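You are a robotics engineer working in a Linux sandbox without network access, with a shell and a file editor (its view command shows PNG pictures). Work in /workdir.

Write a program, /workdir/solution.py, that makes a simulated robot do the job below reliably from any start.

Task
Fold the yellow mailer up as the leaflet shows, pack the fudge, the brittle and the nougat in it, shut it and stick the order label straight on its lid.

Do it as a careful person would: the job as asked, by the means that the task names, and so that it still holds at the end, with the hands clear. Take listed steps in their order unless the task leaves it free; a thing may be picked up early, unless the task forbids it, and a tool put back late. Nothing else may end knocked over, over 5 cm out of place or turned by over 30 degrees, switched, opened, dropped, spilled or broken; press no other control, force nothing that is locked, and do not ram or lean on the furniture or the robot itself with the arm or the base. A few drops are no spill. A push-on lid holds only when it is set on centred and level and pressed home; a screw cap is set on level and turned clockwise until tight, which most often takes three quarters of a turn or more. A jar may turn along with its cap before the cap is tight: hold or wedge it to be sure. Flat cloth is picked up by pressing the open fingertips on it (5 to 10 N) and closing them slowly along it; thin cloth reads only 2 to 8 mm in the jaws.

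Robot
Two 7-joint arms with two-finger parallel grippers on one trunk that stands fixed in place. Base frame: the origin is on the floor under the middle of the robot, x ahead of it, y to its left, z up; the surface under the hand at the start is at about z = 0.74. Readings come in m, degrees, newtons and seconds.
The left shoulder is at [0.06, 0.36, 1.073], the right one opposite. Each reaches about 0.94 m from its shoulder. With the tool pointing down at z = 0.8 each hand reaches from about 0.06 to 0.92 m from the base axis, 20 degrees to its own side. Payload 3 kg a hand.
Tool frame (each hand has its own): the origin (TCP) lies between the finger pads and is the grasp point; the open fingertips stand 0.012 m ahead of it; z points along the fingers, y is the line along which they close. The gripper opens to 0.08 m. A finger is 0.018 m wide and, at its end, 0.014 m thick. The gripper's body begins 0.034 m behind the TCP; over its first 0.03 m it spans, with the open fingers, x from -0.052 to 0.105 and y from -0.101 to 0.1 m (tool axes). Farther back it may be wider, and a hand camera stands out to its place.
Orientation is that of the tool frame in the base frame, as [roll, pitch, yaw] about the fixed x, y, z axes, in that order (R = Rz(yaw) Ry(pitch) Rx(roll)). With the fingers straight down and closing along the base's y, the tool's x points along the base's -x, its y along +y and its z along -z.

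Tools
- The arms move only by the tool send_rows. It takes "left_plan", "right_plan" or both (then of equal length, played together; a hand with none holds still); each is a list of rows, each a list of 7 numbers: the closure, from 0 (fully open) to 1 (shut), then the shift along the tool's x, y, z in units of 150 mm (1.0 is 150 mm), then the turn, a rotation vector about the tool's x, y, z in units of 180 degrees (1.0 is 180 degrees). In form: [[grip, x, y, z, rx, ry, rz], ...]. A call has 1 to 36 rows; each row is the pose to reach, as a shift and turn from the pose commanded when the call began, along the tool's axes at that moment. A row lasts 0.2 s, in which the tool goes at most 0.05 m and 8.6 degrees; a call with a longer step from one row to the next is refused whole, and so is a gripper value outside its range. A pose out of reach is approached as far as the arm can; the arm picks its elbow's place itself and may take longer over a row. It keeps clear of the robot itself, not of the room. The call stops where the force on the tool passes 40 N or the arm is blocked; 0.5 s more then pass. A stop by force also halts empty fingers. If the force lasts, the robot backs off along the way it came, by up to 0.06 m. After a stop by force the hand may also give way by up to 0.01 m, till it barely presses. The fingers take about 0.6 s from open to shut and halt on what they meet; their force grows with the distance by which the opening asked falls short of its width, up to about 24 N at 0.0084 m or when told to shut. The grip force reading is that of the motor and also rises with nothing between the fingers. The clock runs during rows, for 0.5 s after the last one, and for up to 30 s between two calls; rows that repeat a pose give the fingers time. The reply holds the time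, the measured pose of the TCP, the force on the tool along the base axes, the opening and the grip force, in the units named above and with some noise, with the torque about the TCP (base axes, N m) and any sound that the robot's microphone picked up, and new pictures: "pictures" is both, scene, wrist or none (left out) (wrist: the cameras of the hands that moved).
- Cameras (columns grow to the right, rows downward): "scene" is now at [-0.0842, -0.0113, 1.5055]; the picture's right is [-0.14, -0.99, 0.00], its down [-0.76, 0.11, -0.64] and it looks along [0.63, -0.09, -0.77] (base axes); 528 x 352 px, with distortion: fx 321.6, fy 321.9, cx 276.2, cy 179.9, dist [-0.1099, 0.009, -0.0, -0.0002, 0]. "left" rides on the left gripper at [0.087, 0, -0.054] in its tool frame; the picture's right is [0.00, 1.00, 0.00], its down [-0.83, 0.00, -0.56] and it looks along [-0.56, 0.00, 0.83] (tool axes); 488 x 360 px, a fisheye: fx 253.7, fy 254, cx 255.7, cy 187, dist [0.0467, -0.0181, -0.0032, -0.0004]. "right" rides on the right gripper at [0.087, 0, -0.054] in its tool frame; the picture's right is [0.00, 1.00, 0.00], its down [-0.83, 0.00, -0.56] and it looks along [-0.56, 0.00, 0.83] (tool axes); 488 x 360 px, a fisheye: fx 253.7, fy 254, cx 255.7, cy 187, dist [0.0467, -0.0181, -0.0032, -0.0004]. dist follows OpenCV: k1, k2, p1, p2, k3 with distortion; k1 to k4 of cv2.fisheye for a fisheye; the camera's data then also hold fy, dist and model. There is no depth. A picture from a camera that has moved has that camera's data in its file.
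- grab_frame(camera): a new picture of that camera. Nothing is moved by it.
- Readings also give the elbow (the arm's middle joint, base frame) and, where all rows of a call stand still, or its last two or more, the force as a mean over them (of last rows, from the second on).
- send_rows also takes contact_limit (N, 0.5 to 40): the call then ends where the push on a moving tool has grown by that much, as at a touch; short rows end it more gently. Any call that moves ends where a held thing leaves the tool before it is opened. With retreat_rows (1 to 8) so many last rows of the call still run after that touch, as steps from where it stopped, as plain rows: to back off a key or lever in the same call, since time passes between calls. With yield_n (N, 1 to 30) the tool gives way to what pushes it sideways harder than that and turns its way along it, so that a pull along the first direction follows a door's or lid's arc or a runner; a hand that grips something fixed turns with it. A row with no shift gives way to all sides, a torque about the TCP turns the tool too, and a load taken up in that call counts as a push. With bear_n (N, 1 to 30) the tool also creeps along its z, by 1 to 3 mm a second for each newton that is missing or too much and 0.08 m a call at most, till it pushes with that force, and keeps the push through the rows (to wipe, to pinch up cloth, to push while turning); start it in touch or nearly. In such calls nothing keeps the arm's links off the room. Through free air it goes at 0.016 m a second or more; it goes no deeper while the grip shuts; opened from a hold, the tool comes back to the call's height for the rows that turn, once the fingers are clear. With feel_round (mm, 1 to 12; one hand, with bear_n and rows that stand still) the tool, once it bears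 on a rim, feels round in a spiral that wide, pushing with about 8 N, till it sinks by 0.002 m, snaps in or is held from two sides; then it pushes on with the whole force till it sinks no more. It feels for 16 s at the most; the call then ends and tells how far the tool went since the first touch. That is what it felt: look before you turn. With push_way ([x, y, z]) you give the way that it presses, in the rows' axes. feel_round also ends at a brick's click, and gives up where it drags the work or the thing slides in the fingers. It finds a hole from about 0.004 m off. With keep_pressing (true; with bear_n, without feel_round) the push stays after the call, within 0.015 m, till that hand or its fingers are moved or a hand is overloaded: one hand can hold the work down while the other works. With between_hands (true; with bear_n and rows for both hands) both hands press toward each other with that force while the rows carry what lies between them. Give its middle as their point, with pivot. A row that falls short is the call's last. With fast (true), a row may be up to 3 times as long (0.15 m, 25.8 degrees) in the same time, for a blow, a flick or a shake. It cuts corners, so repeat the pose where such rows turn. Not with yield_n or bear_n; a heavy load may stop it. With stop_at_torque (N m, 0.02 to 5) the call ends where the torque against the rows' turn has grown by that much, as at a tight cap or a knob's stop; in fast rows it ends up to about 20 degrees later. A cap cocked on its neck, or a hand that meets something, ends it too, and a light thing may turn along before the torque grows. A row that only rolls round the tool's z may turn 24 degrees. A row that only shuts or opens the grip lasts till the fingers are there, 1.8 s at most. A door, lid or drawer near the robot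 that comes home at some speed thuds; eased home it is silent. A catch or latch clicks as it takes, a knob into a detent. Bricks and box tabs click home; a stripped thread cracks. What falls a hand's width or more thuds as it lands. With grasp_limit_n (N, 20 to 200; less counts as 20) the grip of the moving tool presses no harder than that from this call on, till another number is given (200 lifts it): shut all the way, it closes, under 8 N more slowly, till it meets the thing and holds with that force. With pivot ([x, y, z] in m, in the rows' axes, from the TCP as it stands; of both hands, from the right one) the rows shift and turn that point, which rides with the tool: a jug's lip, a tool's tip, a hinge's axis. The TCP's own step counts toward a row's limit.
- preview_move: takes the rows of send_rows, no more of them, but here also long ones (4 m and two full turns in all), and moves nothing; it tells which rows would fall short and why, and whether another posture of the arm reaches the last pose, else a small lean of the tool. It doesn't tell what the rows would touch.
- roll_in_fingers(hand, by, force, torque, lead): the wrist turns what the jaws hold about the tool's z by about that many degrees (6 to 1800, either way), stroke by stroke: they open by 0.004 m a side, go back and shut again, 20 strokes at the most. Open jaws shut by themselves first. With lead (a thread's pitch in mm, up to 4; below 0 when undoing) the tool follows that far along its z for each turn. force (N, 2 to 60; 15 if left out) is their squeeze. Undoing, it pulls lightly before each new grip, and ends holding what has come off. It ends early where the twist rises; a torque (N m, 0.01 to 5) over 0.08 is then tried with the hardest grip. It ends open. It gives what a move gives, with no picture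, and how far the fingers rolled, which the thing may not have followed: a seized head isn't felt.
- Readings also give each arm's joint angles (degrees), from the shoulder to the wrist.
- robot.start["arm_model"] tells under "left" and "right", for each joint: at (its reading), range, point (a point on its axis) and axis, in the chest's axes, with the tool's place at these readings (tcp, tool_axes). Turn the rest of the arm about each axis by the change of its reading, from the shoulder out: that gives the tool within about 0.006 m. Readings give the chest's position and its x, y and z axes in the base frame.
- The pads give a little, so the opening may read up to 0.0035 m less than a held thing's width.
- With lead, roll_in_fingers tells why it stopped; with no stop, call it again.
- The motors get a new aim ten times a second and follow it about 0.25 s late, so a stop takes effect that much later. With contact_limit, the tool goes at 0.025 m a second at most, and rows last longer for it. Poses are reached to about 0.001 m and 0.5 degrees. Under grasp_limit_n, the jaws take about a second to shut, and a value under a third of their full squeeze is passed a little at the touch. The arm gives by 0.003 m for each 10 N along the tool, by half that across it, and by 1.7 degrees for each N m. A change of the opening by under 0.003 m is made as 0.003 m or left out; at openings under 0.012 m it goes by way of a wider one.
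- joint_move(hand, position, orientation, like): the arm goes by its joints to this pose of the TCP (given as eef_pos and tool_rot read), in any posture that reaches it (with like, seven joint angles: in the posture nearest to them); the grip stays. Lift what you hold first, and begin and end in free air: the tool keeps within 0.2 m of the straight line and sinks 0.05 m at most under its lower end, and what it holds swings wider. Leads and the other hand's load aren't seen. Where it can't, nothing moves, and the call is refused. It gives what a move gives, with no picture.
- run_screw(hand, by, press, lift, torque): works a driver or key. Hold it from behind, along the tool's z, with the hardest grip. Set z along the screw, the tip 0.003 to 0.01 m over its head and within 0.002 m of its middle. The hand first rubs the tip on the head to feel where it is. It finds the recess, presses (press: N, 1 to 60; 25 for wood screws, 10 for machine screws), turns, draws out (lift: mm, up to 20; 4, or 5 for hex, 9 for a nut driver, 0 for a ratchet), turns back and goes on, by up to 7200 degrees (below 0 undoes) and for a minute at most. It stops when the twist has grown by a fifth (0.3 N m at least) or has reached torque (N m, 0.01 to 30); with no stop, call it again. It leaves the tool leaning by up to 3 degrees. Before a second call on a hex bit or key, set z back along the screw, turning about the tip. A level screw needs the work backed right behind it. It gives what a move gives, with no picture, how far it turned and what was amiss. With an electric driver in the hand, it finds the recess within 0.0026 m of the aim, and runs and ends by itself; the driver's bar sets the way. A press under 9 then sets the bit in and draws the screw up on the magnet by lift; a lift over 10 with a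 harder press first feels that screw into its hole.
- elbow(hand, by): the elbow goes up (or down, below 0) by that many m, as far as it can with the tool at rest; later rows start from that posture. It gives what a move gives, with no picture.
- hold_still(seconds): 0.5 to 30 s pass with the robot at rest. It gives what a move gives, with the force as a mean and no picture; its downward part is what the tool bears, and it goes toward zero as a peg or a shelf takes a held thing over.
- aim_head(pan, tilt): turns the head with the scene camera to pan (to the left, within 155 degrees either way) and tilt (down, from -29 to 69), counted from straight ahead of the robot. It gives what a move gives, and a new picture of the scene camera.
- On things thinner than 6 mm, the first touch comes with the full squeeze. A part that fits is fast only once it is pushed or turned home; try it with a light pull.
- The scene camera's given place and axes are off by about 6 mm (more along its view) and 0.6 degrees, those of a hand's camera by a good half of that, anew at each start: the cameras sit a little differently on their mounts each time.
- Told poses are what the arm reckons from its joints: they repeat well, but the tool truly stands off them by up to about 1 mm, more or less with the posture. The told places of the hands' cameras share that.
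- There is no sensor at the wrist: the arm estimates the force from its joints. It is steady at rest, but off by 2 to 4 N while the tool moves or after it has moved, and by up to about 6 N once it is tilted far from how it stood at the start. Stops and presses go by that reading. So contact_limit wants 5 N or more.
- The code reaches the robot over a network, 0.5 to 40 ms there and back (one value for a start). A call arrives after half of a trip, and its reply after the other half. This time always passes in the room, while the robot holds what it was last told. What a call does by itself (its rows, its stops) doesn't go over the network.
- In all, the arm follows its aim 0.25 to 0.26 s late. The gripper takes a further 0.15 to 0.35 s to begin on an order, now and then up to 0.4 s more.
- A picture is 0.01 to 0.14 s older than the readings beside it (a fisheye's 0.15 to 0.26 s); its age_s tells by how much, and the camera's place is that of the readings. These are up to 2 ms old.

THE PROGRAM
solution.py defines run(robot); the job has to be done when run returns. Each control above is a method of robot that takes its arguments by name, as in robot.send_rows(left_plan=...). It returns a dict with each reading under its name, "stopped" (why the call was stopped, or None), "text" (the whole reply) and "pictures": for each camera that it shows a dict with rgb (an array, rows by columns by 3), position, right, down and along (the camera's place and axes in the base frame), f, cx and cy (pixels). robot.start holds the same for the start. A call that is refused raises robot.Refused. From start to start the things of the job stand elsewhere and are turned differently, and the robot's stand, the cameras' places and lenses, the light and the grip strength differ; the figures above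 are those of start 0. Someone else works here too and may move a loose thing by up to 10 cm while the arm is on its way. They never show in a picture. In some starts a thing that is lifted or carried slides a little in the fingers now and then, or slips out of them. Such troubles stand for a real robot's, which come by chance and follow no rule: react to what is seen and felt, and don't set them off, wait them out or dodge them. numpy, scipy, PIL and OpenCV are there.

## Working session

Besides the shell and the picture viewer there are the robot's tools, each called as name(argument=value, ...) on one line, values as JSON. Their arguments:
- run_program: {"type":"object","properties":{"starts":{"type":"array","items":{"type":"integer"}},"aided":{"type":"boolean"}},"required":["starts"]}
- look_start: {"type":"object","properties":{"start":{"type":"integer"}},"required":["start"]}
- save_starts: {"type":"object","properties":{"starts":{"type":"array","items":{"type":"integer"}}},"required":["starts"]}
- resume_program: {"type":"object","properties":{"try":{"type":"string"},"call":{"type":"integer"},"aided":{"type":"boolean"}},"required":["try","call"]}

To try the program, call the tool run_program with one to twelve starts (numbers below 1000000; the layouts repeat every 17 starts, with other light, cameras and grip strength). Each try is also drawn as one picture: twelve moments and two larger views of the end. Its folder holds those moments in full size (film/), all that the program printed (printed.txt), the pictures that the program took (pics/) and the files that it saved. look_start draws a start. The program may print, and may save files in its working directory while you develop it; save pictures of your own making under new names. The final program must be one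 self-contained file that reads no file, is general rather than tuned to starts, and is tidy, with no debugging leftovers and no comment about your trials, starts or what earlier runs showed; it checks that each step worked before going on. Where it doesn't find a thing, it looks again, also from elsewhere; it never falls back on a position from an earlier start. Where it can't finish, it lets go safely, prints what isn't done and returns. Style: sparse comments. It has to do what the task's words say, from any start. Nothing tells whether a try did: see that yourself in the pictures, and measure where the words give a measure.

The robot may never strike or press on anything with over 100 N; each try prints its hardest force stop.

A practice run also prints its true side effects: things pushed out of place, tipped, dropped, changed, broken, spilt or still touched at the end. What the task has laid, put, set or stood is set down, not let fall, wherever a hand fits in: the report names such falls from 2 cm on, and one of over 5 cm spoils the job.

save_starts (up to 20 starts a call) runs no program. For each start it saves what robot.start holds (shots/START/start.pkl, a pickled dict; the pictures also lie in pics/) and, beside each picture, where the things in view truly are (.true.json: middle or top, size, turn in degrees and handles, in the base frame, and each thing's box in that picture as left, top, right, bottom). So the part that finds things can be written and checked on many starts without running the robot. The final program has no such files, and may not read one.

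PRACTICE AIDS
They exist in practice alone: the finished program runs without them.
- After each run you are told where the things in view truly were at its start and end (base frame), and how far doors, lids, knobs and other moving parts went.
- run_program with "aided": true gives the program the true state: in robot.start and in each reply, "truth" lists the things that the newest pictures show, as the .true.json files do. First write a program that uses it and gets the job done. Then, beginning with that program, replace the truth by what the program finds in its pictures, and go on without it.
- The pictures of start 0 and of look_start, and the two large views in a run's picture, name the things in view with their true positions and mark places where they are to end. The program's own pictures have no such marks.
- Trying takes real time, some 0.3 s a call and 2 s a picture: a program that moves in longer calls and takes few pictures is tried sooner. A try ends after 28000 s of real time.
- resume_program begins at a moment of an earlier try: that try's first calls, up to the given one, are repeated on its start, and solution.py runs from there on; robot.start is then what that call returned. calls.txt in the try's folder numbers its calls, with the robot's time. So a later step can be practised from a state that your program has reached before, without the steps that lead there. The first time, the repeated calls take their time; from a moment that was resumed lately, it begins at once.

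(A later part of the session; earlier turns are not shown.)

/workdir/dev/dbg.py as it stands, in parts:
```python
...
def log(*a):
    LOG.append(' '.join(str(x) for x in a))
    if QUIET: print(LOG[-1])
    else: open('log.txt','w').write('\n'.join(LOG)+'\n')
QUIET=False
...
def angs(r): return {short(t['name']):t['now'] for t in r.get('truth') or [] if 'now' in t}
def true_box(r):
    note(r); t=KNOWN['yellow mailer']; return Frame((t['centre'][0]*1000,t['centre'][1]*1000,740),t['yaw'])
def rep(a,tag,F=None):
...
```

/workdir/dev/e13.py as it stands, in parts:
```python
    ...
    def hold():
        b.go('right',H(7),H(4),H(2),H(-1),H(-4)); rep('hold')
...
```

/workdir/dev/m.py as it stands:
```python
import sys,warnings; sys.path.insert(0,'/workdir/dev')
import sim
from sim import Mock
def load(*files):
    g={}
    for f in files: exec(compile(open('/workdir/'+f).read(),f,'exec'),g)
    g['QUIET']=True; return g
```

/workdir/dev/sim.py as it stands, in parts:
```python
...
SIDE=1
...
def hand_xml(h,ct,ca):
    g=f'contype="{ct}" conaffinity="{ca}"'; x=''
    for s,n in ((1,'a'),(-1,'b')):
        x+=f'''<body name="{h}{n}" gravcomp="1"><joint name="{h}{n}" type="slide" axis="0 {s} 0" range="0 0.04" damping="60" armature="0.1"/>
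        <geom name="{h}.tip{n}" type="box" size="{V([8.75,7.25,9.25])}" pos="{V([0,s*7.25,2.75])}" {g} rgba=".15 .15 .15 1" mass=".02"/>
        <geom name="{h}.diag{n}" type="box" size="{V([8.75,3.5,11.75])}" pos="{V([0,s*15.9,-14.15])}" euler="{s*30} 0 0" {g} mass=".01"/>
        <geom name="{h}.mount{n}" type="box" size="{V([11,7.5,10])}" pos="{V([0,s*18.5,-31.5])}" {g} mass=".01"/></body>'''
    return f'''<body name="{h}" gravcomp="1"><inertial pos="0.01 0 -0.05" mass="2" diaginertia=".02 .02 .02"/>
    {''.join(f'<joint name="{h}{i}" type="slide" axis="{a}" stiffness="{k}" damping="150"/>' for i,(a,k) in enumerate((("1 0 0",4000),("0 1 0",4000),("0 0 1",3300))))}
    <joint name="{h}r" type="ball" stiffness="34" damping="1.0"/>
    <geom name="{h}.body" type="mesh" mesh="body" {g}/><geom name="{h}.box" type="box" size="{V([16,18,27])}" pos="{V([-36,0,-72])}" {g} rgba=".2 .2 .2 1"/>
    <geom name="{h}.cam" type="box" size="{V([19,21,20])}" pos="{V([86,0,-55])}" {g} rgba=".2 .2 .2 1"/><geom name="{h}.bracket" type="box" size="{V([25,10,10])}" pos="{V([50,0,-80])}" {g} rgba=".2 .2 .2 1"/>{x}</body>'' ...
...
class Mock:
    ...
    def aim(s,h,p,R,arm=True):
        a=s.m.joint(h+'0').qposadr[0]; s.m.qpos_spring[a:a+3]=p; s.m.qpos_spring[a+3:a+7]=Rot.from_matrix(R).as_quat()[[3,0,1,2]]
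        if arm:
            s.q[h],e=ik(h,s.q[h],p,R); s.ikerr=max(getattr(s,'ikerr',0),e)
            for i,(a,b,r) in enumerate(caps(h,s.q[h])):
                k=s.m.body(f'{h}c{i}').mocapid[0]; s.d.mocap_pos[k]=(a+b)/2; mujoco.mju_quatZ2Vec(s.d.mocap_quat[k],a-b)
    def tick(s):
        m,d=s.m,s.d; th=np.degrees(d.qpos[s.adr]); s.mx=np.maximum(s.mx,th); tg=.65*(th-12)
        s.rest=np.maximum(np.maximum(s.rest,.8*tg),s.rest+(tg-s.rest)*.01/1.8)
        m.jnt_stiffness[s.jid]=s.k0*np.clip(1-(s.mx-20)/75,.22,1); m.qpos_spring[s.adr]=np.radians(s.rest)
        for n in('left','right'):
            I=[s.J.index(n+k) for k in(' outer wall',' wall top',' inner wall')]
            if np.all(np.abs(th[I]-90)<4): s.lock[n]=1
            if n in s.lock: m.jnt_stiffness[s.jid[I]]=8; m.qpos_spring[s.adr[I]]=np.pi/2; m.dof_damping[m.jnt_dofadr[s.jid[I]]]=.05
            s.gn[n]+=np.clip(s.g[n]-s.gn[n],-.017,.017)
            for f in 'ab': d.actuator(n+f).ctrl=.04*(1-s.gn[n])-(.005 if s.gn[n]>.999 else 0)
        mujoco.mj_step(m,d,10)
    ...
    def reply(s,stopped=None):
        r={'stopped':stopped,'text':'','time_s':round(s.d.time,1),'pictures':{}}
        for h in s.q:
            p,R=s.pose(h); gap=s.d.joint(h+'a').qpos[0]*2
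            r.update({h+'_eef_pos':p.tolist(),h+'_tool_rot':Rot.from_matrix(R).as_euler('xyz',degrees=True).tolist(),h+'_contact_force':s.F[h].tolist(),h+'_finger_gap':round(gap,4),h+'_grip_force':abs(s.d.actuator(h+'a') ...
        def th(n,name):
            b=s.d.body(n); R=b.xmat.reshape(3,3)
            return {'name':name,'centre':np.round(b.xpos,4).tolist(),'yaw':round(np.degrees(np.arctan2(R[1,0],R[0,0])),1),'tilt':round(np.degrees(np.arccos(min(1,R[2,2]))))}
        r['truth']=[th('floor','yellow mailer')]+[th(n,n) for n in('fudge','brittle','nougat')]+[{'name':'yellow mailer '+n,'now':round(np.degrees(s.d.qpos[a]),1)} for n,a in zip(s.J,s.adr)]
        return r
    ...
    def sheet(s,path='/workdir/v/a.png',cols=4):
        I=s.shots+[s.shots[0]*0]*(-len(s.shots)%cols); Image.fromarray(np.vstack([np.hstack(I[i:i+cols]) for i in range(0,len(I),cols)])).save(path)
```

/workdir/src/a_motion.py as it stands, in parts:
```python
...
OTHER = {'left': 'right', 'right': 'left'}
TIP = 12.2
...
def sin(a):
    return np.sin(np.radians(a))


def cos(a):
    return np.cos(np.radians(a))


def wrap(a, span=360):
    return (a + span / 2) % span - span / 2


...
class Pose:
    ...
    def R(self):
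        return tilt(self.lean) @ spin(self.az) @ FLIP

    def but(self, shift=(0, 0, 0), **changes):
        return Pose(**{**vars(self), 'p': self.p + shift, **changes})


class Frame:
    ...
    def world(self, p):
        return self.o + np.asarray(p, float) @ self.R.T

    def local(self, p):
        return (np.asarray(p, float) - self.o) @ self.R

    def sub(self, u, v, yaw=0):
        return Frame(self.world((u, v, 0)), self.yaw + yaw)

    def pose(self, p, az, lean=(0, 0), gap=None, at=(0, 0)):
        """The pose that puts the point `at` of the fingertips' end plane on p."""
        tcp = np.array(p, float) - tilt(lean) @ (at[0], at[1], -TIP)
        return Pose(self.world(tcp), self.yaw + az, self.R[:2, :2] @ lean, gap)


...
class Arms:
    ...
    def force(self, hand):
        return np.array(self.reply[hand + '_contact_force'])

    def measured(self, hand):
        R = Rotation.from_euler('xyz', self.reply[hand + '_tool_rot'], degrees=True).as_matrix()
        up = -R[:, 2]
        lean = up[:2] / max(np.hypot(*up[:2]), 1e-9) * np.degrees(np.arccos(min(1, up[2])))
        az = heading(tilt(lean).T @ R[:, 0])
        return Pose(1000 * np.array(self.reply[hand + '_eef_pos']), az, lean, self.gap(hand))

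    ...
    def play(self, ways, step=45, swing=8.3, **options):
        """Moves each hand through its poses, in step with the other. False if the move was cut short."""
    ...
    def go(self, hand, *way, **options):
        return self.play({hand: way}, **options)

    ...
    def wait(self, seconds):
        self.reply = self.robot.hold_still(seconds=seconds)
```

```bash
cd /workdir; cat > dev/f3.py <<'E'
def run(robot):
    a = Arms(robot); B = true_box(a.reply)
    flap = robot.start['pictures']['scene']['f'] < 295
    fh = 'right' if (abs(B.yaw) < 90) != flap else 'left'; oh = OTHER[fh]
    L, U = (226.6, 20) if flap else (58.4, 45)
    hinge = lambda: true_box(a.reply).sub(U, 58.9, 180) if flap else true_box(a.reply).sub(U, -58.9)
    holder = hinge().pose((0, 80, 2.8), 90, (0, 0), 70) if flap else hinge().pose((0, 95, 2.8), 90, (0, 18), 70, at=(0, 8.75))
    a.play({fh: [hinge().pose((0, -L - 20, 80), -90, gap=0)], oh: [holder.but((0, 0, 80))]})
    a.go(oh, holder.but((0, 0, 7))); a.go(oh, holder.but((0, 0, -7)), step=2.2)
    def show(tag):
        r = a.reply; m = a.measured(fh); p = H.local(m.p + m.R @ (0, 0, TIP)); A = angs(r)
        t = np.cumsum([A.get(k, np.nan) for k in (('bw', 'l', 'tf') if flap else ('fw',))]); l = np.array((59.5, 114.3, 52.8) if flap else (L,))
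        log(f"   {tag} {np.round(t,1)} tip v{p[1]:.1f} h{p[2]:.1f} edge v{-l@cos(t):.1f} h{l@sin(t):.1f} F{np.round(a.force(fh)@H.R,1)[1:]} H{a.force(oh)[2]:.0f}", r['stopped'] and 'STOP' or '')
    for al, lean in ((45, 0), (15, 0), (88, 0), (45, 8), (0, 8), (70, 0)):
        log('yaw', al, 'lean in', lean); pre = 3.5
        H = hinge(); w = 8.75 * cos(al) + 13.3 * sin(al); az = -90 + al * (1 if abs(wrap(H.yaw - 90 + 45)) < 90 else -1)
        edge = lambda v, h: H.pose((0, v, h), az, (0, lean), 0, at=(0, w))
        a.go(fh, edge(-L - 6, 25), edge(-L - 6, 6))
        a.go(fh, edge(-L - 6, -1), edge(-L - 2, -1), step=2.5)
        a.go(fh, edge(-L + pre, -0.5), step=2); show('pre')
        on = lambda h: edge(-np.sqrt(L * L - h * h) + pre, h - 0.5)
        for h0, h1 in ((0, 12), (12, 24), (24, 36)) if flap else ((0, 6), (6, 12), (12, 18)):
            a.go(fh, *map(on, np.linspace(h0, h1, 4)[1:])); show(h1)
        a.go(fh, edge(-L - 6, h1), edge(-L - 6, 36), edge(-L + 22, 36), edge(-L + 22, 8), step=12)
        a.go(fh, edge(-L + 22, 1.5), step=2.2); a.go(fh, edge(-L + 22, 25))
        if a.force(oh)[2] < 6: a.go(oh, holder.but((0, 0, 7))); a.go(oh, holder.but((0, 0, -7)), step=2.2)
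E
cat src/a_motion.py dev/dbg.py dev/f3.py > solution.py
```

```text
(no output)
```

run_program(starts=[9,43], aided=true)

```text
start 9: the program ran to its end; ended at 86 s after 61 calls; force stops 2, the hardest at 40 N; side effects: sw box is still touched; picture: runs/028_start9/film.png
truly, at the start (base frame, m): yellow mailer middle [0.629, -0.001, 0.741], turned -172.0 degrees; fudge middle [0.499, 0.239, 0.748], turned 129.0 degrees; yellow mailer inside top [0.629, -0.005, 0.743], turned -172.0 degrees; brittle middle [0.656, 0.316, 0.748], turned -70.0 degrees; nougat middle [0.496, 0.387, 0.748], turned 102.0 degrees; order label middle [0.46, -0.359, 0.815], turned -112.0 degrees; yellow mailer right back ear middle [0.522, -0.105, 0.741], turned to 0.0 degrees (shut 90.0, open 0.0); yellow mailer right lid wing middle [0.547, -0.192, 0.741], turned to 0.0 degrees (shut 90.0, open 0.0); yellow mailer right outer wall middle [0.502, -0.02, 0.741], turned to -0.0 degrees (shut 90.0, open 0.0); yellow mailer back wall middle [0.642, -0.089, 0.741], turned to -0.0 degrees (shut 90.0, open 0.0); yellow mailer right wall top middle [0.469, -0.025, 0.741], turned to 0.0 degrees (shut 90.0, open 0.0); yellow mailer right inner wall middle [0.437, -0.029, 0.741], turned to 0.0 degrees (shut 90.0, open 0.0); yellow mailer lid middle [0.654, -0.175, 0.741], turned to -0.0 degrees (shut 90.0, open 0.0); yellow mailer right front ear middle [0.496, 0.068, 0.741], turned to -0.0 degrees (shut 90.0, open 0.0); yellow mailer tuck flap middle [0.666, -0.257, 0.741], turned to -0.0 degrees (shut 90.0, open 0.0); yellow mailer front wall middle [0.616, 0.086, 0.741], turned to 0.0 degrees (shut 90.0, open 0.0)
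truly, at the end (base frame, m): yellow mailer middle [0.631, -0.005, 0.741], turned -172.0 degrees; fudge middle [0.499, 0.239, 0.748], turned 129.0 degrees; yellow mailer inside top [0.632, -0.009, 0.743], turned -172.0 degrees; brittle middle [0.656, 0.316, 0.748], turned -70.0 degrees; nougat middle [0.496, 0.387, 0.748], turned 102.0 degrees; order label middle [0.46, -0.359, 0.815], turned -112.0 degrees; yellow mailer front wall middle [0.619, 0.083, 0.741], turned to -0.0 degrees (shut 90.0, open 0.0); yellow mailer back wall middle [0.644, -0.092, 0.741], turned to -0.0 degrees (shut 90.0, open 0.0); yellow mailer right outer wall middle [0.505, -0.023, 0.742], turned to 0.6 degrees (shut 90.0, open 0.0); yellow mailer right front ear middle [0.499, 0.064, 0.742], turned to 0.2 degrees (shut 90.0, open 0.0); yellow mailer right back ear middle [0.524, -0.109, 0.742], turned to 0.0 degrees (shut 90.0, open 0.0); yellow mailer right wall top middle [0.472, -0.028, 0.742], turned to -0.0 degrees (shut 90.0, open 0.0); yellow mailer right inner wall middle [0.44, -0.033, 0.742], turned to -0.0 degrees (shut 90.0, open 0.0); yellow mailer lid middle [0.657, -0.178, 0.742], turned to 0.1 degrees (shut 90.0, open 0.0); yellow mailer right lid wing middle [0.55, -0.195, 0.742], turned to 0.0 degrees (shut 90.0, open 0.0); yellow mailer left front ear middle [0.738, 0.099, 0.742], turned to 0.0 degrees (shut 90.0, open 0.0)
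truly, parts that move: yellow mailer right back ear turns from 90 (shut) to 0 (open) degrees: 0 at the start, 0 to 0 on the way, 0 at the end; yellow mailer right lid wing turns from 90 (shut) to 0 (open) degrees: 0 at the start, 0 to 0 on the way, 0 at the end; yellow mailer right outer wall turns from 90 (shut) to 0 (open) degrees: -0 at the start, -0 to 0.6 on the way, 0.6 at the end; yellow mailer back wall turns from 90 (shut) to 0 (open) degrees: -0 at the start, -0 to 1.9 on the way, -0 at the end; yellow mailer right wall top turns from 90 (shut) to 0 (open) degrees: 0 at the start, 0 to 0 on the way, -0 at the end; yellow mailer right inner wall turns from 90 (shut) to 0 (open) degrees: 0 at the start, 0 to 0 on the way, -0 at the end; yellow mailer lid turns from 90 (shut) to 0 (open) degrees: -0 at the start, -0 to 0.1 on the way, 0.1 at the end; yellow mailer right front ear turns from 90 (shut) to 0 (open) degrees: -0 at the start, -0 to 0.3 on the way, 0.2 at the end

start 43: the program ran to its end; ended at 92 s after 63 calls; force stops 6, the hardest at 46 N; side effects: sw box is still touched; picture: runs/028_start43/film.png
truly, at the start (base frame, m): yellow mailer middle [0.629, -0.001, 0.741], turned -172.0 degrees; fudge middle [0.499, 0.239, 0.748], turned 129.0 degrees; yellow mailer inside top [0.629, -0.005, 0.743], turned -172.0 degrees; brittle middle [0.656, 0.316, 0.748], turned -70.0 degrees; nougat middle [0.496, 0.387, 0.748], turned 102.0 degrees; order label middle [0.46, -0.359, 0.815], turned -112.0 degrees; yellow mailer lid middle [0.654, -0.175, 0.741], turned to -0.0 degrees (shut 90.0, open 0.0); yellow mailer right lid wing middle [0.547, -0.192, 0.741], turned to 0.0 degrees (shut 90.0, open 0.0); yellow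 mailer back wall middle [0.642, -0.089, 0.741], turned to -0.0 degrees (shut 90.0, open 0.0); yellow mailer right back ear middle [0.522, -0.105, 0.741], turned to 0.0 degrees (shut 90.0, open 0.0); yellow mailer tuck flap middle [0.666, -0.257, 0.741], turned to -0.0 degrees (shut 90.0, open 0.0); yellow mailer front wall middle [0.616, 0.086, 0.741], turned to 0.0 degrees (shut 90.0, open 0.0); yellow mailer left lid wing middle [0.762, -0.16, 0.741], turned to 0.0 degrees (shut 90.0, open 0.0); yellow mailer right outer wall middle [0.502, -0.02, 0.741], turned to -0.0 degrees (shut 90.0, open 0.0); label feeder middle [0.5, -0.376, 0.777], turned -112.0 degrees; yellow mailer left back ear middle [0.761, -0.069, 0.741], turned to 0.0 degrees (shut 90.0, open 0.0)
truly, at the end (base frame, m): yellow mailer middle [0.629, 0.004, 0.741], turned -172.0 degrees; fudge middle [0.499, 0.239, 0.748], turned 129.0 degrees; yellow mailer inside top [0.63, 0.0, 0.743], turned -172.0 degrees; brittle middle [0.656, 0.316, 0.748], turned -70.0 degrees; nougat middle [0.496, 0.387, 0.748], turned 102.0 degrees; order label middle [0.459, -0.36, 0.815], turned -112.0 degrees; yellow mailer tuck flap middle [0.665, -0.253, 0.742], turned to 0.0 degrees (shut 90.0, open 0.0); yellow mailer front wall middle [0.617, 0.091, 0.742], turned to 0.0 degrees (shut 90.0, open 0.0); yellow mailer back wall middle [0.642, -0.084, 0.742], turned to 0.1 degrees (shut 90.0, open 0.0); yellow mailer right outer wall middle [0.503, -0.014, 0.742], turned to 0.0 degrees (shut 90.0, open 0.0); yellow mailer lid middle [0.653, -0.17, 0.742], turned to -0.1 degrees (shut 90.0, open 0.0); yellow mailer right front ear middle [0.498, 0.073, 0.742], turned to 0.0 degrees (shut 90.0, open 0.0); yellow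 mailer right lid wing middle [0.546, -0.186, 0.742], turned to -0.0 degrees (shut 90.0, open 0.0); yellow mailer right wall top middle [0.47, -0.018, 0.742], turned to 0.0 degrees (shut 90.0, open 0.0); yellow mailer right back ear middle [0.521, -0.099, 0.742], turned to 0.0 degrees (shut 90.0, open 0.0); yellow mailer left outer wall middle [0.756, 0.021, 0.742], turned to 0.0 degrees (shut 90.0, open 0.0)
truly, parts that move: yellow mailer lid turns from 90 (shut) to 0 (open) degrees: -0 at the start, -0.2 to 5.4 on the way, -0.1 at the end; yellow mailer right lid wing turns from 90 (shut) to 0 (open) degrees: 0 at the start, 0 to 0 on the way, -0 at the end; yellow mailer back wall turns from 90 (shut) to 0 (open) degrees: -0 at the start, -0 to 4.8 on the way, 0.1 at the end; yellow mailer right back ear turns from 90 (shut) to 0 (open) degrees: 0 at the start, 0 to 0 on the way, 0 at the end; yellow mailer tuck flap turns from 90 (shut) to 0 (open) degrees: -0 at the start, -0 to 0.9 on the way, 0 at the end; yellow mailer front wall turns from 90 (shut) to 0 (open) degrees: 0 at the start, 0 to 0 on the way, 0 at the end; yellow mailer left lid wing turns from 90 (shut) to 0 (open) degrees: 0 at the start, 0 to 0 on the way, 0 at the end; yellow mailer right outer wall turns from 90 (shut) to 0 (open) degrees: -0 at the start, -0 to -0 on the way, 0 at the end
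```

```bash
cd /workdir; ./lg 9; ./lg 43
```

```text
/workdir/runs/028_start9
yaw 45 lean in 0
   pre [-0.] tip v-73.4 h-0.3 edge v-58.4 h0.0 F[-8.2  2.6] H15 
   6 [4.1] tip v-73.0 h3.8 edge v-58.3 h4.2 F[-7.4 -2.3] H16 
   12 [8.6] tip v-72.0 h10.3 edge v-57.7 h8.7 F[-5.3 -1.5] H17 
   18 [10.6] tip v-71.0 h16.2 edge v-57.4 h10.7 F[-7.9 -0.8] H18 
yaw 15 lean in 0
   pre [-0.] tip v-69.6 h-0.2 edge v-58.4 h0.0 F[-6.2  1.5] H16 
   6 [4.2] tip v-69.1 h4.1 edge v-58.2 h4.3 F[-7.1 -2.3] H16 
   12 [8.4] tip v-68.4 h9.9 edge v-57.8 h8.5 F[-6.7 -1.7] H16 
   18 [10.4] tip v-67.5 h16.1 edge v-57.4 h10.5 F[-7.2 -1.8] H18 
yaw 88 lean in 0
   pre [0.] tip v-71.8 h-0.2 edge v-58.4 h0.0 F[-8.6  4.9] H16 
   6 [3.8] tip v-71.7 h3.6 edge v-58.3 h3.9 F[-6.  -1.5] H16 
   12 [8.3] tip v-70.9 h8.9 edge v-57.8 h8.4 F[-8.2 -2.6] H16 
   18 [10.7] tip v-69.8 h15.8 edge v-57.4 h10.8 F[-8.7 -1.8] H17 
yaw 45 lean in 8
   pre [0.1] tip v-73.7 h1.9 edge v-58.4 h0.1 F[-8.5  4.7] H17 
   6 [4.1] tip v-73.1 h5.9 edge v-58.3 h4.2 F[-6.8  0.1] H16 
   12 [9.5] tip v-72.4 h11.4 edge v-57.6 h9.6 F[-6.6 -0.3] H16 
   18 [12.] tip v-71.2 h17.4 edge v-57.1 h12.1 F[-7.4 -0.7] H17 
yaw 0 lean in 8
   pre [-0.] tip v-67.0 h1.1 edge v-58.4 h0.0 F[-6.9  1.7] H15 
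   6 [4.1] tip v-67.2 h5.3 edge v-58.3 h4.2 F[-6.1 -0.7] H16 
   12 [9.] tip v-66.3 h10.4 edge v-57.7 h9.1 F[-8.2 -1. ] H16 
   18 [-0.] tip v-61.2 h19.4 edge v-58.4 h0.0 F[-0.6  0. ] H15 
yaw 70 lean in 0
   pre [-0.] tip v-72.8 h0.2 edge v-58.4 h0.0 F[-5.   2.8] H15 
   6 [3.8] tip v-72.7 h4.1 edge v-58.3 h3.9 F[-5.   0.6] H15 
   12 [9.1] tip v-71.5 h9.5 edge v-57.7 h9.2 F[-6.  -0.2] H15 
   18 [11.5] tip v-71.0 h15.9 edge v-57.2 h11.6 F[-6.  -1.4] H18 
/workdir/runs/028_start43
yaw 45 lean in 0
   pre [-0. -0. -0.] tip v-241.5 h0.2 edge v-226.6 h0.0 F[-9.5  1.5] H14 
   12 [1.5 3.2 3.2] tip v-240.9 h10.9 edge v-226.3 h10.9 F[-6.4 -0.8] H14 
   24 [3.3 6.7 6.7] tip v-239.6 h23.1 edge v-225.4 h22.9 F[-6.8  0.4] H14 
   36 [ 4.8 10.1 10.9] tip v-237.8 h35.5 edge v-223.7 h35.0 F[-8.1  0.6] H15 
yaw 15 lean in 0
   pre [0.1 0.  0. ] tip v-246.0 h21.2 edge v-226.6 h0.1 F[-0.2  1.7] H1 STOP
   12 [ 0.  -0.1 -0.1] tip v-246.2 h23.9 edge v-226.6 h-0.3 F[-1.2  0.9] H1 STOP
   24 [ 0.  -0.1 -0.1] tip v-236.1 h27.6 edge v-226.6 h-0.3 F[-8.  8.] H2 
   36 [ 0.  -0.1 -0.1] tip v-232.2 h36.2 edge v-226.6 h-0.3 F[-1.4 -0.6] H2 
yaw 88 lean in 0
   pre [0. 0. 0.] tip v-240.1 h0.5 edge v-226.6 h0.0 F[-9.7  2.2] H14 
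   12 [-0.   0.4  0.4] tip v-239.2 h1.2 edge v-226.6 h1.2 F[0.6 0.4] H-1 STOP
   24 [-0.   0.4  0.4] tip v-236.6 h23.0 edge v-226.6 h1.2 F[-0.6 -0.4] H-0 
   36 [-0.   0.4  0.4] tip v-234.3 h34.8 edge v-226.6 h1.2 F[-1.7 -0.2] H-0 
yaw 45 lean in 8
   pre [-0.  0.  0.] tip v-242.8 h2.7 edge v-226.6 h0.0 F[-6.6  3.4] H14 
   12 [-0.   0.4  0.4] tip v-242.1 h2.7 edge v-226.6 h1.2 F[ 1.4 -0.1] H0 STOP
   24 [-0.   0.4  0.4] tip v-237.3 h25.8 edge v-226.6 h1.2 F[-1.4 -1.2] H0 
   36 [-0.   0.4  0.4] tip v-236.0 h38.2 edge v-226.6 h1.2 F[ 0.3 -2.3] H0 
yaw 0 lean in 8
   pre [0. 0. 0.] tip v-235.3 h1.6 edge v-226.6 h0.0 F[-9.8  2.2] H14 
   12 [1.1 3.  3.5] tip v-234.3 h12.1 edge v-226.3 h10.3 F[-7.6 -4. ] H13 
   24 [3.  6.6 7.2] tip v-233.3 h24.4 edge v-225.3 h22.9 F[-5.5 -2.6] H14 
   36 [ 4.8 10.2 11. ] tip v-231.5 h36.8 edge v-223.6 h35.3 F[-6.6 -2.7] H14 
yaw 70 lean in 0
   pre [0.1 0.  0. ] tip v-242.3 h0.4 edge v-226.6 h0.1 F[-10.2   1.5] H13 
   12 [1.3 3.2 3.2] tip v-241.7 h11.1 edge v-226.3 h10.7 F[-7.7 -1.4] H13 
   24 [3.2 7.  7.2] tip v-240.3 h23.8 edge v-225.2 h23.9 F[-8.4 -1.2] H14 
   36 [ 4.7 10.1 10.9] tip v-238.7 h35.0 edge v-223.7 h34.9 F[-8.4 -0.4] H13 
```

```bash
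cd /workdir; cat > dev/f4.py <<'E'
def arc(a0, a1, by=8):
    return np.linspace(a0, a1, int(np.ceil(abs(a1 - a0) / by)) + 1)

def corner(H, v, h, yaw, gap=0):
    """An upright hand, camera outward and turned by yaw, whose leading fingertip corner is at (0, v, h)."""
    return H.pose((0, v - 8.75 * cos(yaw) - (13.3 + gap / 2) * abs(sin(yaw)), h), yaw - 90, gap=gap)

def swept(H, L, t, yaw, pre=3):
    """The hand that holds a panel of length L at the angle t."""
    short = np.interp(t, (0, 55, 85), (pre, pre, 13))
    reach = L - (short if t > 90 else pre)
    return corner(H, -reach * cos(t) - 1.4 * sin(t), (L - short) * sin(t) + 1 - 1.4 * cos(t), yaw * np.interp(t, (60, 100), (1, 0)))

def crack(a, hand, H, L, hold, yaw):
    other = OTHER[hand]
    holder = hold(H.sub(0, 2))
    a.play({hand: [corner(H, -L - 7, 80, yaw), corner(H, -L - 7, 7, yaw)], other: [holder.but((0, 0, 80)), holder.but((0, 0, 7))]})
    a.go(hand, corner(H, -L - 7, -0.4, yaw), corner(H, -L + 2, -0.4, yaw), step=2.5); rep(a, 'touch')
    a.go(other, holder.but((0, 0, -7)), step=2.2); rep(a, 'hold')
    return H.sub(0, 2)

def front(a, B, hand):
    H = crack(a, hand, B.sub(0, -58.9), 58.4, lambda H: H.pose((0, 92, 2.8), 90, (0, 18), 70, at=(0, 8.75)), 20)
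    a.go(hand, swept(H, 58.4, 0, 20), step=2); rep(a, 'pre')
    for t0, t1, by in ((0, 25, 2.5), (25, 55, 3), (55, 90, 5), (90, 144, 5)):
        a.go(hand, *[swept(H, 58.4, t, 20) for t in arc(t0, t1, by)[1:]]); rep(a, 'f%d!' % t1)
    a.wait(HOLD)
    a.go(hand, *[swept(H, 62, t, 0).but((0, 0, 3)) for t in arc(135, 65)], a.aim[hand].but(p=H.world((0, -50, 110)))); rep(a, 'off!')
    a.go(OTHER[hand], a.aim[OTHER[hand]].but((0, 0, 110))); rep(a, 'free')

def back(a, B, hand):
    other = OTHER[hand]; L = 226.6
    H = crack(a, hand, B.sub(0, 58.9, 180), L, lambda H: H.pose((0, 76, 2.8), 90, (0, -4), 70, at=(0, -8.75)), 20)
    at = lambda t: swept(H, L, t, 20, np.interp(t, (0, 20), (2.5, 5)))
    a.go(hand, at(0), step=2); rep(a, 'pre')
    for t0, t1, by in ((0, 12, 0.8), (12, 30, 1.5), (30, 55, 2.5), (55, 80, 4)):
        a.go(hand, *map(at, arc(t0, t1, by)[1:])); rep(a, 'b%d!' % t1)
    a.wait(2)
    a.go(hand, *[swept(H, L, t, 0, 13).but((0, 0, -6)) for t in arc(76, 28, 6)]); rep(a, 'rest!')
    side = 1 if H.R[0, 0] * SIDE > 0 else -1
    holder = H.pose((side * 190, 59, 2.8), 90 - 90 * side, (side * 15, 0), 70, at=(side * 8.75, 0))
    a.go(other, a.aim[other].but((0, 0, 90)), holder.but((0, 0, 90)), holder.but((0, 0, 7)))
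    a.go(other, holder.but((0, 0, -5)), step=2.2); rep(a, 'side!')
    for t0, t1 in ((28, 90), (90, 125), (125, 152)):
        a.go(hand, *[swept(H, L, t, 0, 13).but((0, 0, -6 * (t < 90))) for t in arc(t0, t1, 5)[1:]]); rep(a, 'b%d!' % t1)
    a.wait(HOLD); rep(a, 'held')
    a.go(hand, *[swept(H, L + 4, t, 0, 13) for t in arc(145, 60)]); a.wait(1); rep(a, 'off!')
    a.go(other, holder.but((0, 0, 100))); a.wait(5); rep(a, 'end!')

def run(robot):
    global HOLD, SIDE
    HOLD = 4 if QUIET or robot.start['pictures']['scene']['f'] > 295 else 25; SIDE = -1
    a = Arms(robot); B = true_box(a.reply); hand = 'right' if abs(B.yaw) < 90 else 'left'
    front(a, B, hand)
    back(a, true_box(a.reply), OTHER[hand])
E
cat > dev/t2.py <<'E'
from m import *
g=load('src/a_motion.py','dev/dbg.py','dev/f4.py')
r=Mock(centre=(.63,0),yaw=-172,feeder=(.5,-.42,-90)); r.view=dict(az=180,el=15,dist=.95,at=(0,.07,.08)); g['run'](r); r.sheet(cols=5)
E
cd dev; time python t2.py | cut -c1-250
```

```text
touch 5.9  [630,-2,741 y-172.0 t0]  L[-0.0,-129.7,12.0] F[0.0,-0.6,0.7] g-4.5/16 R[-0.0,29.0,24.1] F[0.0,0.0,0.0] g70.0/0  L.tipa>table:2.9 L.tipb>table:3.5
hold 7.8  [630,-2,741 y-172.0 t0]  L[-0.0,-129.7,12.0] F[0.0,-0.6,0.7] g-4.5/16 R[-0.0,29.0,16.9] F[-0.0,-0.1,22.4] g70.0/0  L.tipa>table:0.2 L.tipb>table:0.3
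pre 8.7  [630,-2,741 y-172.0 t0]  L[0.1,-129.6,12.0] F[0.4,-12.0,0.8] g-4.8/15 R[-0.0,29.0,16.9] F[0.0,-0.1,22.4] g70.0/0  L.tipb>table:0.8 L.tipb>front wall:11.8
f25! 11.2 fw=24 [630,-2,742 y-172.0 t0]  L[0.2,-125.0,36.0] F[0.4,-12.2,2.2] g-4.8/15 R[0.1,29.1,16.9] F[0.0,0.2,22.6] g70.0/0  L.tipb>front wall:12.6
f55! 13.7 fw=21 [630,-2,742 y-172.0 t0]  L[0.1,-104.2,57.8] F[0.0,0.0,0.0] g-4.5/16 R[0.1,29.0,16.9] F[0.0,0.3,22.5] g70.0/0  L.tipb>front wall:30.5
f90! 15.6 fw=21 [630,-2,742 y-172.0 t0]  L[0.1,-69.8,58.6] F[0.0,0.0,0.0] g-4.5/16 R[0.1,29.0,16.9] F[0.0,0.4,22.5] g70.0/0   GAP 19 box/box
f144! 18.1 fw=21 [630,-2,741 y-172.0 t0]  L[0.1,-41.7,53.2] F[0.0,-0.0,0.0] g-4.5/16 R[0.1,29.8,17.1] F[-0.0,0.0,-0.0] g70.0/0 force R.tipa>floor:13.9 R.tipb>floor:13.5 L.box>right.box:18.5 GAP -0 box/box
off! 25.0 fw=21 [630,-2,741 y-172.0 t0]  L[0.1,-108.6,110.0] F[0.0,0.0,0.0] g-4.5/16 R[0.1,29.8,17.2] F[0.0,0.0,0.3] g70.0/0  L.box>right.box:15.6 GAP -0 box/box
free 26.1 fw=21 [630,-2,742 y-172.0 t0]  L[0.1,-108.6,110.0] F[0.0,0.0,0.0] g-4.5/16 R[0.1,29.8,127.1] F[0.0,0.0,0.0] g70.0/0  
touch 30.3 fw=21 [630,-0,742 y-172.0 t0]  L[-0.1,-25.4,22.6] F[0.0,0.0,0.0] g70.0/0 R[-0.1,298.0,12.0] F[-0.0,0.6,0.7] g-4.5/16  R.tipa>table:0.2 R.tipb>table:0.3
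hold 32.2 fw=21 [630,-0,742 y-172.0 t0]  L[-0.1,-25.5,15.4] F[0.0,-0.3,22.5] g70.0/0 R[-0.1,297.9,12.0] F[-0.0,0.6,0.7] g-4.5/16  R.tipa>table:0.2 R.tipb>table:0.7
pre 33.1 fw=21 [630,-0,742 y-172.0 t0]  L[-0.1,-25.5,15.4] F[-0.0,-0.4,22.4] g70.0/0 R[-0.2,297.8,12.0] F[-0.3,10.1,0.8] g-4.7/15  R.tipa>table:0.5 R.tipb>table:0.8
b12! 35.4 fw=21 [630,1,742 y-171.9 t0]  L[-0.2,-24.6,15.4] F[0.0,0.0,0.0] g70.0/0 R[0.3,296.0,40.7] F[0.0,0.0,0.0] g-4.5/16 force L.tipa>floor:28.2 R.tipb>tuck flap:11.2
b30! 38.3 fw=21 [630,1,742 y-171.9 t0]  L[-0.2,-24.6,15.4] F[-0.0,-0.0,0.3] g70.0/0 R[0.3,264.8,122.8] F[0.0,0.0,0.0] g-4.5/16  
b55! 40.8 fw=21 [630,1,742 y-171.9 t0]  L[-0.2,-24.6,15.4] F[-0.0,-0.0,0.3] g70.0/0 R[0.2,200.5,193.9] F[0.0,0.0,0.0] g-4.5/16  
b80! 42.7 fw=21 [630,1,742 y-171.9 t0]  L[-0.3,-24.7,15.4] F[-0.0,-0.0,0.3] g70.0/0  
rest! 47.2 fw=21 [630,1,742 y-171.9 t0]  L[-0.3,-24.7,15.4] F[-0.0,-0.0,0.3] g70.0/0 R[0.3,257.4,106.2] F[0.0,0.0,0.0] g-4.5/16  
side! 52.8 fw=21 [630,1,741 y-171.9 t0]  L[184.5,0.0,16.7] F[-0.2,-0.0,16.3] g70.0/0 R[0.3,257.4,106.2] F[0.0,0.0,0.0] g-4.5/16  
b90! 55.9 fw=21 [630,1,742 y-171.9 t0]  L[184.5,0.0,16.7] F[-0.3,-0.1,16.3] g70.0/0  
b125! 57.8 fw=21 [630,1,742 y-171.9 t0]  L[184.5,0.0,16.7] F[-0.3,-0.1,16.3] g70.0/0 R[-0.3,-53.3,189.0] F[0.0,0.0,0.0] g-4.5/16  
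b152! 59.5 fw=21 [630,1,742 y-171.9 t0]  L[184.5,0.0,16.7] F[-0.3,-0.0,16.3] g70.0/0 R[-0.4,-119.8,114.7] F[0.0,0.0,0.0] g-4.5/16   GAP 7 arm3/arm3
held 63.5 fw=21 [630,1,742 y-171.9 t0]  L[184.5,0.0,16.7] F[-0.2,-0.0,16.4] g70.0/0 R[-0.4,-119.8,114.7] F[0.0,0.0,0.0] g-4.5/16  
off! 67.4 fw=21 [630,1,742 y-171.9 t0]  L[184.5,0.0,16.7] F[-0.2,0.0,16.3] g70.0/0   GAP 19 arm3/arm3
end! 73.5 fw=22 [630,1,742 y-171.9 t0]  L[184.6,0.0,116.7] F[0.0,0.0,0.0] g70.0/0  
real	0m26.087s
user	0m26.007s
sys	0m0.142s
```

```bash
cd /workdir; python - <<'E'
s=open('dev/sim.py').read()
s=s.replace('range="0 0.04" damping="60"','range="-0.0012 0.04" solreflimit=".003 1" solimplimit=".995 .9995 .001" damping="60"').replace("-(.005 if s.gn[n]>.999 else 0)","-(.005 if s.gn[n]>.999 else 0)").replace("round(gap,4)","max(0,round(gap,4))")
open('dev/sim.py','w').write(s)
s=open('dev/f4.py').read()
s=s.replace('''def corner(H, v, h, yaw, gap=0):''','''def corner(H, v, h, yaw, gap=0, lean=0):''').replace('''    return H.pose((0, v - 8.75 * cos(yaw) - (13.3 + gap / 2) * abs(sin(yaw)), h), yaw - 90, gap=gap)''','''    return H.pose((0, v, h), yaw - 90, (0, -lean), gap, at=(0, 8.75 * cos(yaw) + (13.3 + gap / 2) * abs(sin(yaw))))''')
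s=s.replace("def swept(H, L, t, yaw, pre=3):","def swept(H, L, t, yaw, pre=2.5, lean=0):").replace("(0, 55, 85)","(0, 45, 85)").replace("yaw * np.interp(t, (60, 100), (1, 0)))","yaw * np.interp(t, (60, 100), (1, 0)),\n                  lean=np.interp(t, (85, 130), (0, lean)))")
s=s.replace("swept(H, 58.4, t, 20) for","swept(H, 58.4, t, 20, lean=24) for").replace("swept(H, 62, t, 0)","swept(H, 62, t, 0, lean=24)").replace("(2.5, 5)","(2, 4)").replace("(0, 92, 2.8)","(0, 96, 2.8)")
open('dev/f4.py','w').write(s)
E
cat src/a_motion.py dev/dbg.py dev/f4.py > solution.py; cd dev; python t2.py | cut -c1-250 | sed -E 's/ g[0-9.]+\/[0-9]+//g'
```

```text
touch 5.9  [630,-2,741 y-172.0 t0]  L[0.1,-130.1,12.0] F[0.0,-0.6,0.7] R[0.0,32.7,24.1] F[0.0,0.0,0.0]  L.tipa>table:2.8 L.tipb>table:4.6
hold 7.8  [630,-2,741 y-172.0 t0]  L[0.1,-130.0,12.0] F[0.0,-0.6,0.7] R[0.0,32.7,16.9] F[0.0,-0.1,22.4]  L.tipa>table:0.4 L.tipb>table:0.3
pre 8.7  [630,-2,742 y-172.0 t0]  L[0.0,-130.0,12.0] F[-0.1,-10.3,0.8] R[0.0,32.7,16.9] F[0.0,-0.1,22.5]  L.tipa>table:0.2 L.tipb>table:0.7 L.tipb>front wall:10.0
f25! 11.2 fw=24 [630,-2,742 y-172.0 t0]  L[0.0,-125.5,36.0] F[-0.1,-10.6,1.6] R[0.0,32.7,16.9] F[0.0,0.1,22.5]  L.tipb>front wall:10.9
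f55! 13.7 fw=50 [630,-2,742 y-172.0 t0]  L[-0.0,-107.8,59.3] F[-0.3,-12.2,10.8] R[0.0,32.7,16.9] F[0.0,0.3,22.5]  L.tipb>front wall:16.1
f90! 15.3 fw=34 [630,-3,742 y-172.0 t0]  L[-2.2,-83.3,70.1] F[0.0,0.0,0.0] R[0.1,31.7,17.0] F[0.0,0.0,0.0] force L.tipb>front wall:39.9
f144! 18.2 fw=34 [630,-3,741 y-172.0 t0]  L[0.1,-36.9,36.4] F[0.0,0.0,0.0] R[0.1,31.7,17.0] F[0.0,0.0,0.0]   GAP 14 box/box
off! 25.3 fw=34 [630,-3,741 y-172.0 t0]  L[0.1,-109.8,110.0] F[0.0,0.0,0.0] R[0.1,31.7,17.0] F[0.0,0.0,0.0]   GAP 15 box/box
free 26.4 fw=34 [630,-3,741 y-172.0 t0]  L[0.1,-109.8,110.0] F[0.0,0.0,0.0] R[0.1,31.7,127.0] F[0.0,0.0,0.0]  
touch 30.6 fw=33 [630,-1,741 y-171.9 t0]  L[-0.1,-25.2,22.6] F[0.0,0.0,0.0] R[0.5,298.3,12.0] F[-0.0,0.6,0.7]  R.tipa>table:2.8 R.tipb>table:4.6
hold 32.5 fw=33 [630,-1,742 y-171.9 t0]  L[-0.1,-25.2,15.4] F[0.0,-0.3,22.5] R[0.5,298.3,12.0] F[-0.0,0.6,0.7]  R.tipa>table:0.2 R.tipb>table:0.3
pre 33.2 fw=33 [630,-1,742 y-171.9 t0]  L[-0.2,-25.2,15.4] F[0.0,-0.4,22.9] R[0.4,298.2,12.0] F[0.1,8.3,0.0]  R.tipb>table:0.8
b12! 36.3 fw=33 [630,-0,742 y-171.9 t0]  L[-0.2,-24.3,15.4] F[-0.0,-0.0,0.1] R[0.4,294.7,51.9] F[0.0,0.0,0.0] force L.tipa>floor:15.1 L.tipb>floor:16.4 R.tipb>tuck flap:10.0
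b30! 39.2 fw=33 [630,-0,742 y-171.9 t0]  L[-0.2,-24.3,15.4] F[0.0,0.0,0.0] R[0.4,266.0,123.3] F[0.0,0.0,0.0]  
b55! 41.7 fw=33 [630,-0,742 y-171.9 t0]  L[-0.2,-24.3,15.4] F[0.0,0.0,0.0] R[0.2,201.3,192.9] F[0.0,0.0,0.0]  
b80! 43.6 fw=33 [630,-0,742 y-171.9 t0]  L[-0.2,-24.3,15.4] F[-0.0,-0.0,0.3]  
rest! 48.1 fw=33 [630,-0,742 y-171.9 t0]  L[-0.2,-24.3,15.4] F[0.0,-0.0,0.2] R[0.3,257.7,106.2] F[0.0,0.0,0.0]  
side! 53.7 fw=33 [630,-0,741 y-171.9 t0]  L[184.6,0.4,16.7] F[-0.1,-0.0,16.1] R[0.3,257.7,106.2] F[0.0,0.0,0.0]  
b90! 56.8 fw=33 [630,-0,741 y-171.9 t0]  L[184.6,0.4,16.7] F[-0.1,0.0,16.0]  
b125! 58.7 fw=33 [630,-0,741 y-171.9 t0]  L[184.6,0.4,16.6] F[-0.2,0.0,15.9] R[-0.2,-52.9,189.0] F[0.0,0.0,0.0]  
b152! 60.4 fw=33 [630,-0,741 y-171.9 t0]  L[184.6,0.4,16.6] F[-0.2,0.0,15.9] R[-0.3,-119.4,114.7] F[0.0,0.0,0.0]   GAP 12 arm3/arm3
held 64.4 fw=33 [630,-0,742 y-171.9 t0]  L[184.5,0.4,16.7] F[-0.3,-0.0,16.0] R[-0.3,-119.4,114.7] F[0.0,0.0,0.0]  
off! 68.3 fw=33 [630,-0,742 y-171.9 t0]  L[184.6,0.4,16.6] F[-0.4,-0.0,16.0]   GAP 24 arm3/arm3
end! 74.4 fw=33 [630,-0,742 y-171.9 t0]  L[184.7,0.4,116.8] F[0.0,0.0,0.0]  
```

```bash
cd /workdir; sed -i 's/("1 0 0",4000),("0 1 0",4000),("0 0 1",3300)/("1 0 0",2200),("0 1 0",2200),("0 0 1",2500)/' dev/sim.py; cat > dev/f4.py <<'E'
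def arc(a0, a1, by=8):
    return np.linspace(a0, a1, int(np.ceil(abs(a1 - a0) / by)) + 1)

def corner(H, v, h, yaw=20):
    """An upright hand, camera outward and turned by yaw, whose leading fingertip corner is at (0, v, h)."""
    return H.pose((0, v, h), yaw - 90, (0, 0), 0, at=(0, 8.75 * cos(yaw) + 13.3 * abs(sin(yaw))))

def behind(H, L, t, lean=15, bite=12, gap=40, push=1):
    """The hand whose fingertips reach `bite` below the edge of a panel of length L that stands at the angle t."""
    pitch = np.interp(t, (85, 130), (lean, lean + 9))
    v, h = -(L - push) * cos(t) - 1.4 * sin(t), L * sin(t) + 1.4 - 1.4 * cos(t)
    along = min(t, 90 - pitch) if t > 90 - pitch else 90 - pitch
    along = max(t, 90 - pitch)
    return H.pose((0, v + bite * cos(along), max(h - bite * sin(along), 1.5 + 17.5 * sin(pitch))), -90, (0, -pitch), gap, at=(0, 8.75))

def crack(a, hand, H, L, hold, top, by, pre):
    other = OTHER[hand]
    holder = hold(H.sub(0, 2))
    a.play({hand: [corner(H, -L - 7, 80), corner(H, -L - 7, 7)], other: [holder.but((0, 0, 80)), holder.but((0, 0, 7))]})
    a.go(hand, corner(H, -L - 7, -0.4), corner(H, -L + 2, -0.4), step=2.5); rep(a, 'touch')
    a.go(other, holder.but((0, 0, -7)), step=2.2); rep(a, 'hold')
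    H = H.sub(0, 2)
    on = lambda t, r: corner(H, -r * cos(t), r * sin(t) - 0.4)
    a.go(hand, on(0, L - pre[0]), step=2); rep(a, 'pre')
    for t0, t1 in ((0, top / 2), (top / 2, top)):
        a.go(hand, *[on(t, L - np.interp(t, (0, 20), pre)) for t in arc(t0, t1, by)[1:]]); rep(a, 'c%d!' % t1)
    a.go(hand, on(top * 0.8, L + 6), on(top * 0.4, L + 14), step=10); rep(a, 'let go!')
    return H

def front(a, B, hand):
    L = 58.4
    H = crack(a, hand, B.sub(0, -58.9), L, lambda H: H.pose((0, 96, 2.8), 90, (0, 18), 70, at=(0, 8.75)), 45, 2.5, (3, 3))
    a.go(hand, behind(H, L, 16, push=-12), behind(H, L, 16), step=8); rep(a, 'in!')
    for t0, t1 in ((16, 55), (55, 90), (90, 145)):
        a.go(hand, *[behind(H, L, t) for t in arc(t0, t1, 5)[1:]]); rep(a, 'f%d!' % t1)
    a.wait(HOLD)
    a.go(hand, *[behind(H, L + 3, t) for t in arc(135, 65)], behind(H, L + 50, 65)); rep(a, 'off!')
    a.go(OTHER[hand], a.aim[OTHER[hand]].but((0, 0, 110))); rep(a, 'free')

def back(a, B, hand):
    other = OTHER[hand]; L = 226.6
    H = crack(a, hand, B.sub(0, 58.9, 180), L, lambda H: H.pose((0, 76, 2.8), 90, (0, -4), 70, at=(0, -8.75)), 28, 1, (2, 4))
    at = lambda t, **k: behind(H, L, t, **{'bite': 20, 'push': 4, **k})
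    a.go(hand, at(5, push=-10), step=15); a.go(hand, at(5), step=6); rep(a, 'in!')
    for t0, t1, by in ((5, 30, 2), (30, 55, 3), (55, 82, 4)):
        a.go(hand, *map(at, arc(t0, t1, by)[1:])); rep(a, 'b%d!' % t1)
    a.wait(2)
    a.go(hand, *[at(t, push=0) for t in arc(76, 32, 6)]); rep(a, 'rest!')
    side = 1 if H.R[0, 0] * SIDE > 0 else -1
    holder = H.pose((side * 190, 59, 2.8), 90 - 90 * side, (side * 15, 0), 70, at=(side * 8.75, 0))
    a.go(other, a.aim[other].but((0, 0, 90)), holder.but((0, 0, 90)), holder.but((0, 0, 7)))
    a.go(other, holder.but((0, 0, -5)), step=2.2); rep(a, 'side!')
    for t0, t1 in ((32, 90), (90, 125), (125, 152)):
        a.go(hand, *map(at, arc(t0, t1, 5)[1:])); rep(a, 'b%d!' % t1)
    a.wait(HOLD); rep(a, 'held')
    a.go(hand, *[at(t, push=-3) for t in arc(145, 60)]); a.wait(1); rep(a, 'off!')
    a.go(other, holder.but((0, 0, 100))); a.wait(5); rep(a, 'end!')

def run(robot):
    global HOLD, SIDE
    HOLD = 4 if QUIET or robot.start['pictures']['scene']['f'] > 295 else 25; SIDE = -1
    a = Arms(robot); B = true_box(a.reply); hand = 'right' if abs(B.yaw) < 90 else 'left'
    front(a, B, hand)
    back(a, true_box(a.reply), OTHER[hand])
E
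cat src/a_motion.py dev/dbg.py dev/f4.py > solution.py; cd dev; python t2.py | cut -c1-250 | sed -E 's/ g[0-9.]+\/[0-9]+//g; s/ [LR]\[[^]]*\]//g'
```

```text
touch 5.9  [630,-2,741 y-172.0 t0]  F[0.0,-0.5,0.3] F[0.0,0.0,0.0]  L.tipa>table:2.7 L.tipb>table:4.5
hold 7.8  [630,-2,741 y-172.0 t0]  F[0.0,-0.6,0.5] F[-0.0,-0.1,17.0]  L.tipa>table:0.3 L.tipb>table:0.3
pre 8.7  [630,-2,741 y-172.0 t0]  F[-0.0,-7.0,0.6] F[-0.0,-0.0,17.0]  L.tipb>table:0.6
c22! 11.0 fw=21 [630,-2,742 y-172.0 t0]  F[-0.0,-8.7,0.4] F[-0.0,0.0,17.1]  L.tipb>front wall:8.8
c45! 13.3 fw=44 [630,-2,742 y-172.0 t0]  F[-0.1,-9.3,4.5] F[0.0,0.1,17.1]  L.tipb>front wall:9.5
let go! 14.8 fw=17 [630,-2,742 y-172.0 t0]  F[0.0,0.0,0.0] F[0.1,0.1,17.1]  R.tipa>floor:13.5
in! 16.7 fw=18 [630,-2,742 y-172.0 t0]  F[-0.0,-1.5,0.4] F[0.0,0.2,17.1]  
f55! 18.8 fw=54 [630,-2,742 y-172.0 t0]  F[-0.1,-3.5,0.1] F[0.0,0.2,17.1]  
f90! 20.7 fw=89 [630,-2,742 y-172.0 t0]  F[-0.1,-2.1,1.2] F[0.1,0.2,17.1]  
f145! 23.4 fw=139 lfe=-1.7 rfe=-1.7 [630,-2,742 y-172.0 t0]  F[-0.1,-3.7,9.3] F[-0.1,0.3,17.1]   GAP 14 box/box
off! 30.3 fw=82 [631,-2,742 y-172.0 t0]  F[0.0,0.0,0.0] F[-0.1,0.8,17.1]   GAP 15 box/box
free 31.4 fw=82 [631,-2,741 y-172.0 t0]  F[0.0,0.0,0.0] F[0.0,0.0,0.0]  
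touch 35.6 fw=82 [630,-1,742 y-172.0 t0]  F[0.0,0.0,0.0] F[-0.0,0.6,0.5]  R.tipa>table:2.7 R.tipb>table:4.5
hold 37.5 fw=82 [630,-1,742 y-172.0 t0]  F[-0.0,-0.1,17.0] F[-0.0,0.6,0.5]  R.tipa>table:0.3 R.tipb>table:0.5
pre 38.2 fw=82 [630,-1,742 y-172.0 t0]  F[0.0,-0.1,17.1] F[0.0,4.8,0.5]  R.tipa>table:0.2 R.tipb>table:0.6
c14! 41.5 fw=82 bw=4.6 l=11 tf=6 [630,-0,742 y-172.0 t0]  F[-0.0,-0.3,17.0] F[0.0,5.9,1.1]  
c28! 44.8 fw=82 bw=11 l=20 tf=7 [630,-0,742 y-172.0 t0]  F[0.0,-0.5,17.1] F[0.0,3.1,1.0]  
let go! 46.9 fw=82 l=2.9 [630,-0,741 y-172.0 t0]  F[-0.1,-0.5,17.0] F[0.0,0.0,0.0]  
in! 49.4 fw=82 l=3.1 [630,0,742 y-172.0 t0]  F[0.0,-0.0,0.1] F[-0.0,0.1,-0.0] force L.tipa>floor:26.3 R.tipa>tuck flap:11.7 R.tipb>tuck flap:13.8
b30! 52.5 fw=82 l=2.9 [628,13,742 y-172.0 t0]  F[0.0,-0.0,0.2] F[0.0,0.0,0.0]  
b55! 54.8 fw=82 l=2.9 [628,13,742 y-172.0 t0]  F[0.0,-0.0,0.2] F[0.0,0.0,0.0]  
b82! 56.7 fw=82 l=2.9 [628,13,742 y-172.0 t0]  F[0.0,-0.0,0.2]  
rest! 61.0 fw=81 l=2.9 [628,13,742 y-172.0 t0]  F[0.0,-0.0,0.3] F[0.0,0.0,0.0]  
side! 66.6 fw=81 l=2.8 [628,13,742 y-172.0 t0]  F[-0.1,0.2,12.2] F[0.0,0.0,0.0]  
b90! 69.5 fw=81 l=2.8 [628,13,742 y-172.0 t0]  F[-0.0,-0.1,12.6]  
b125! 71.4 fw=81 l=2.8 [628,13,742 y-172.0 t0]  F[-0.0,0.2,12.2] F[0.0,0.0,0.0]  
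b152! 73.1 fw=81 l=2.8 [628,13,742 y-172.0 t0]  F[-0.0,0.3,12.2] F[0.0,0.0,0.0]  
held 77.1 fw=81 l=2.8 [628,13,742 y-172.0 t0]  F[-0.0,0.3,12.1] F[0.0,0.0,0.0]  
off! 81.0 fw=81 l=2.8 [628,13,742 y-172.0 t0]  F[0.0,0.2,12.4] F[0.0,0.0,0.0]  
end! 87.1 fw=81 l=2.9 [628,13,742 y-172.0 t0]  F[0.0,0.0,0.0] F[0.0,0.0,0.0]  
```

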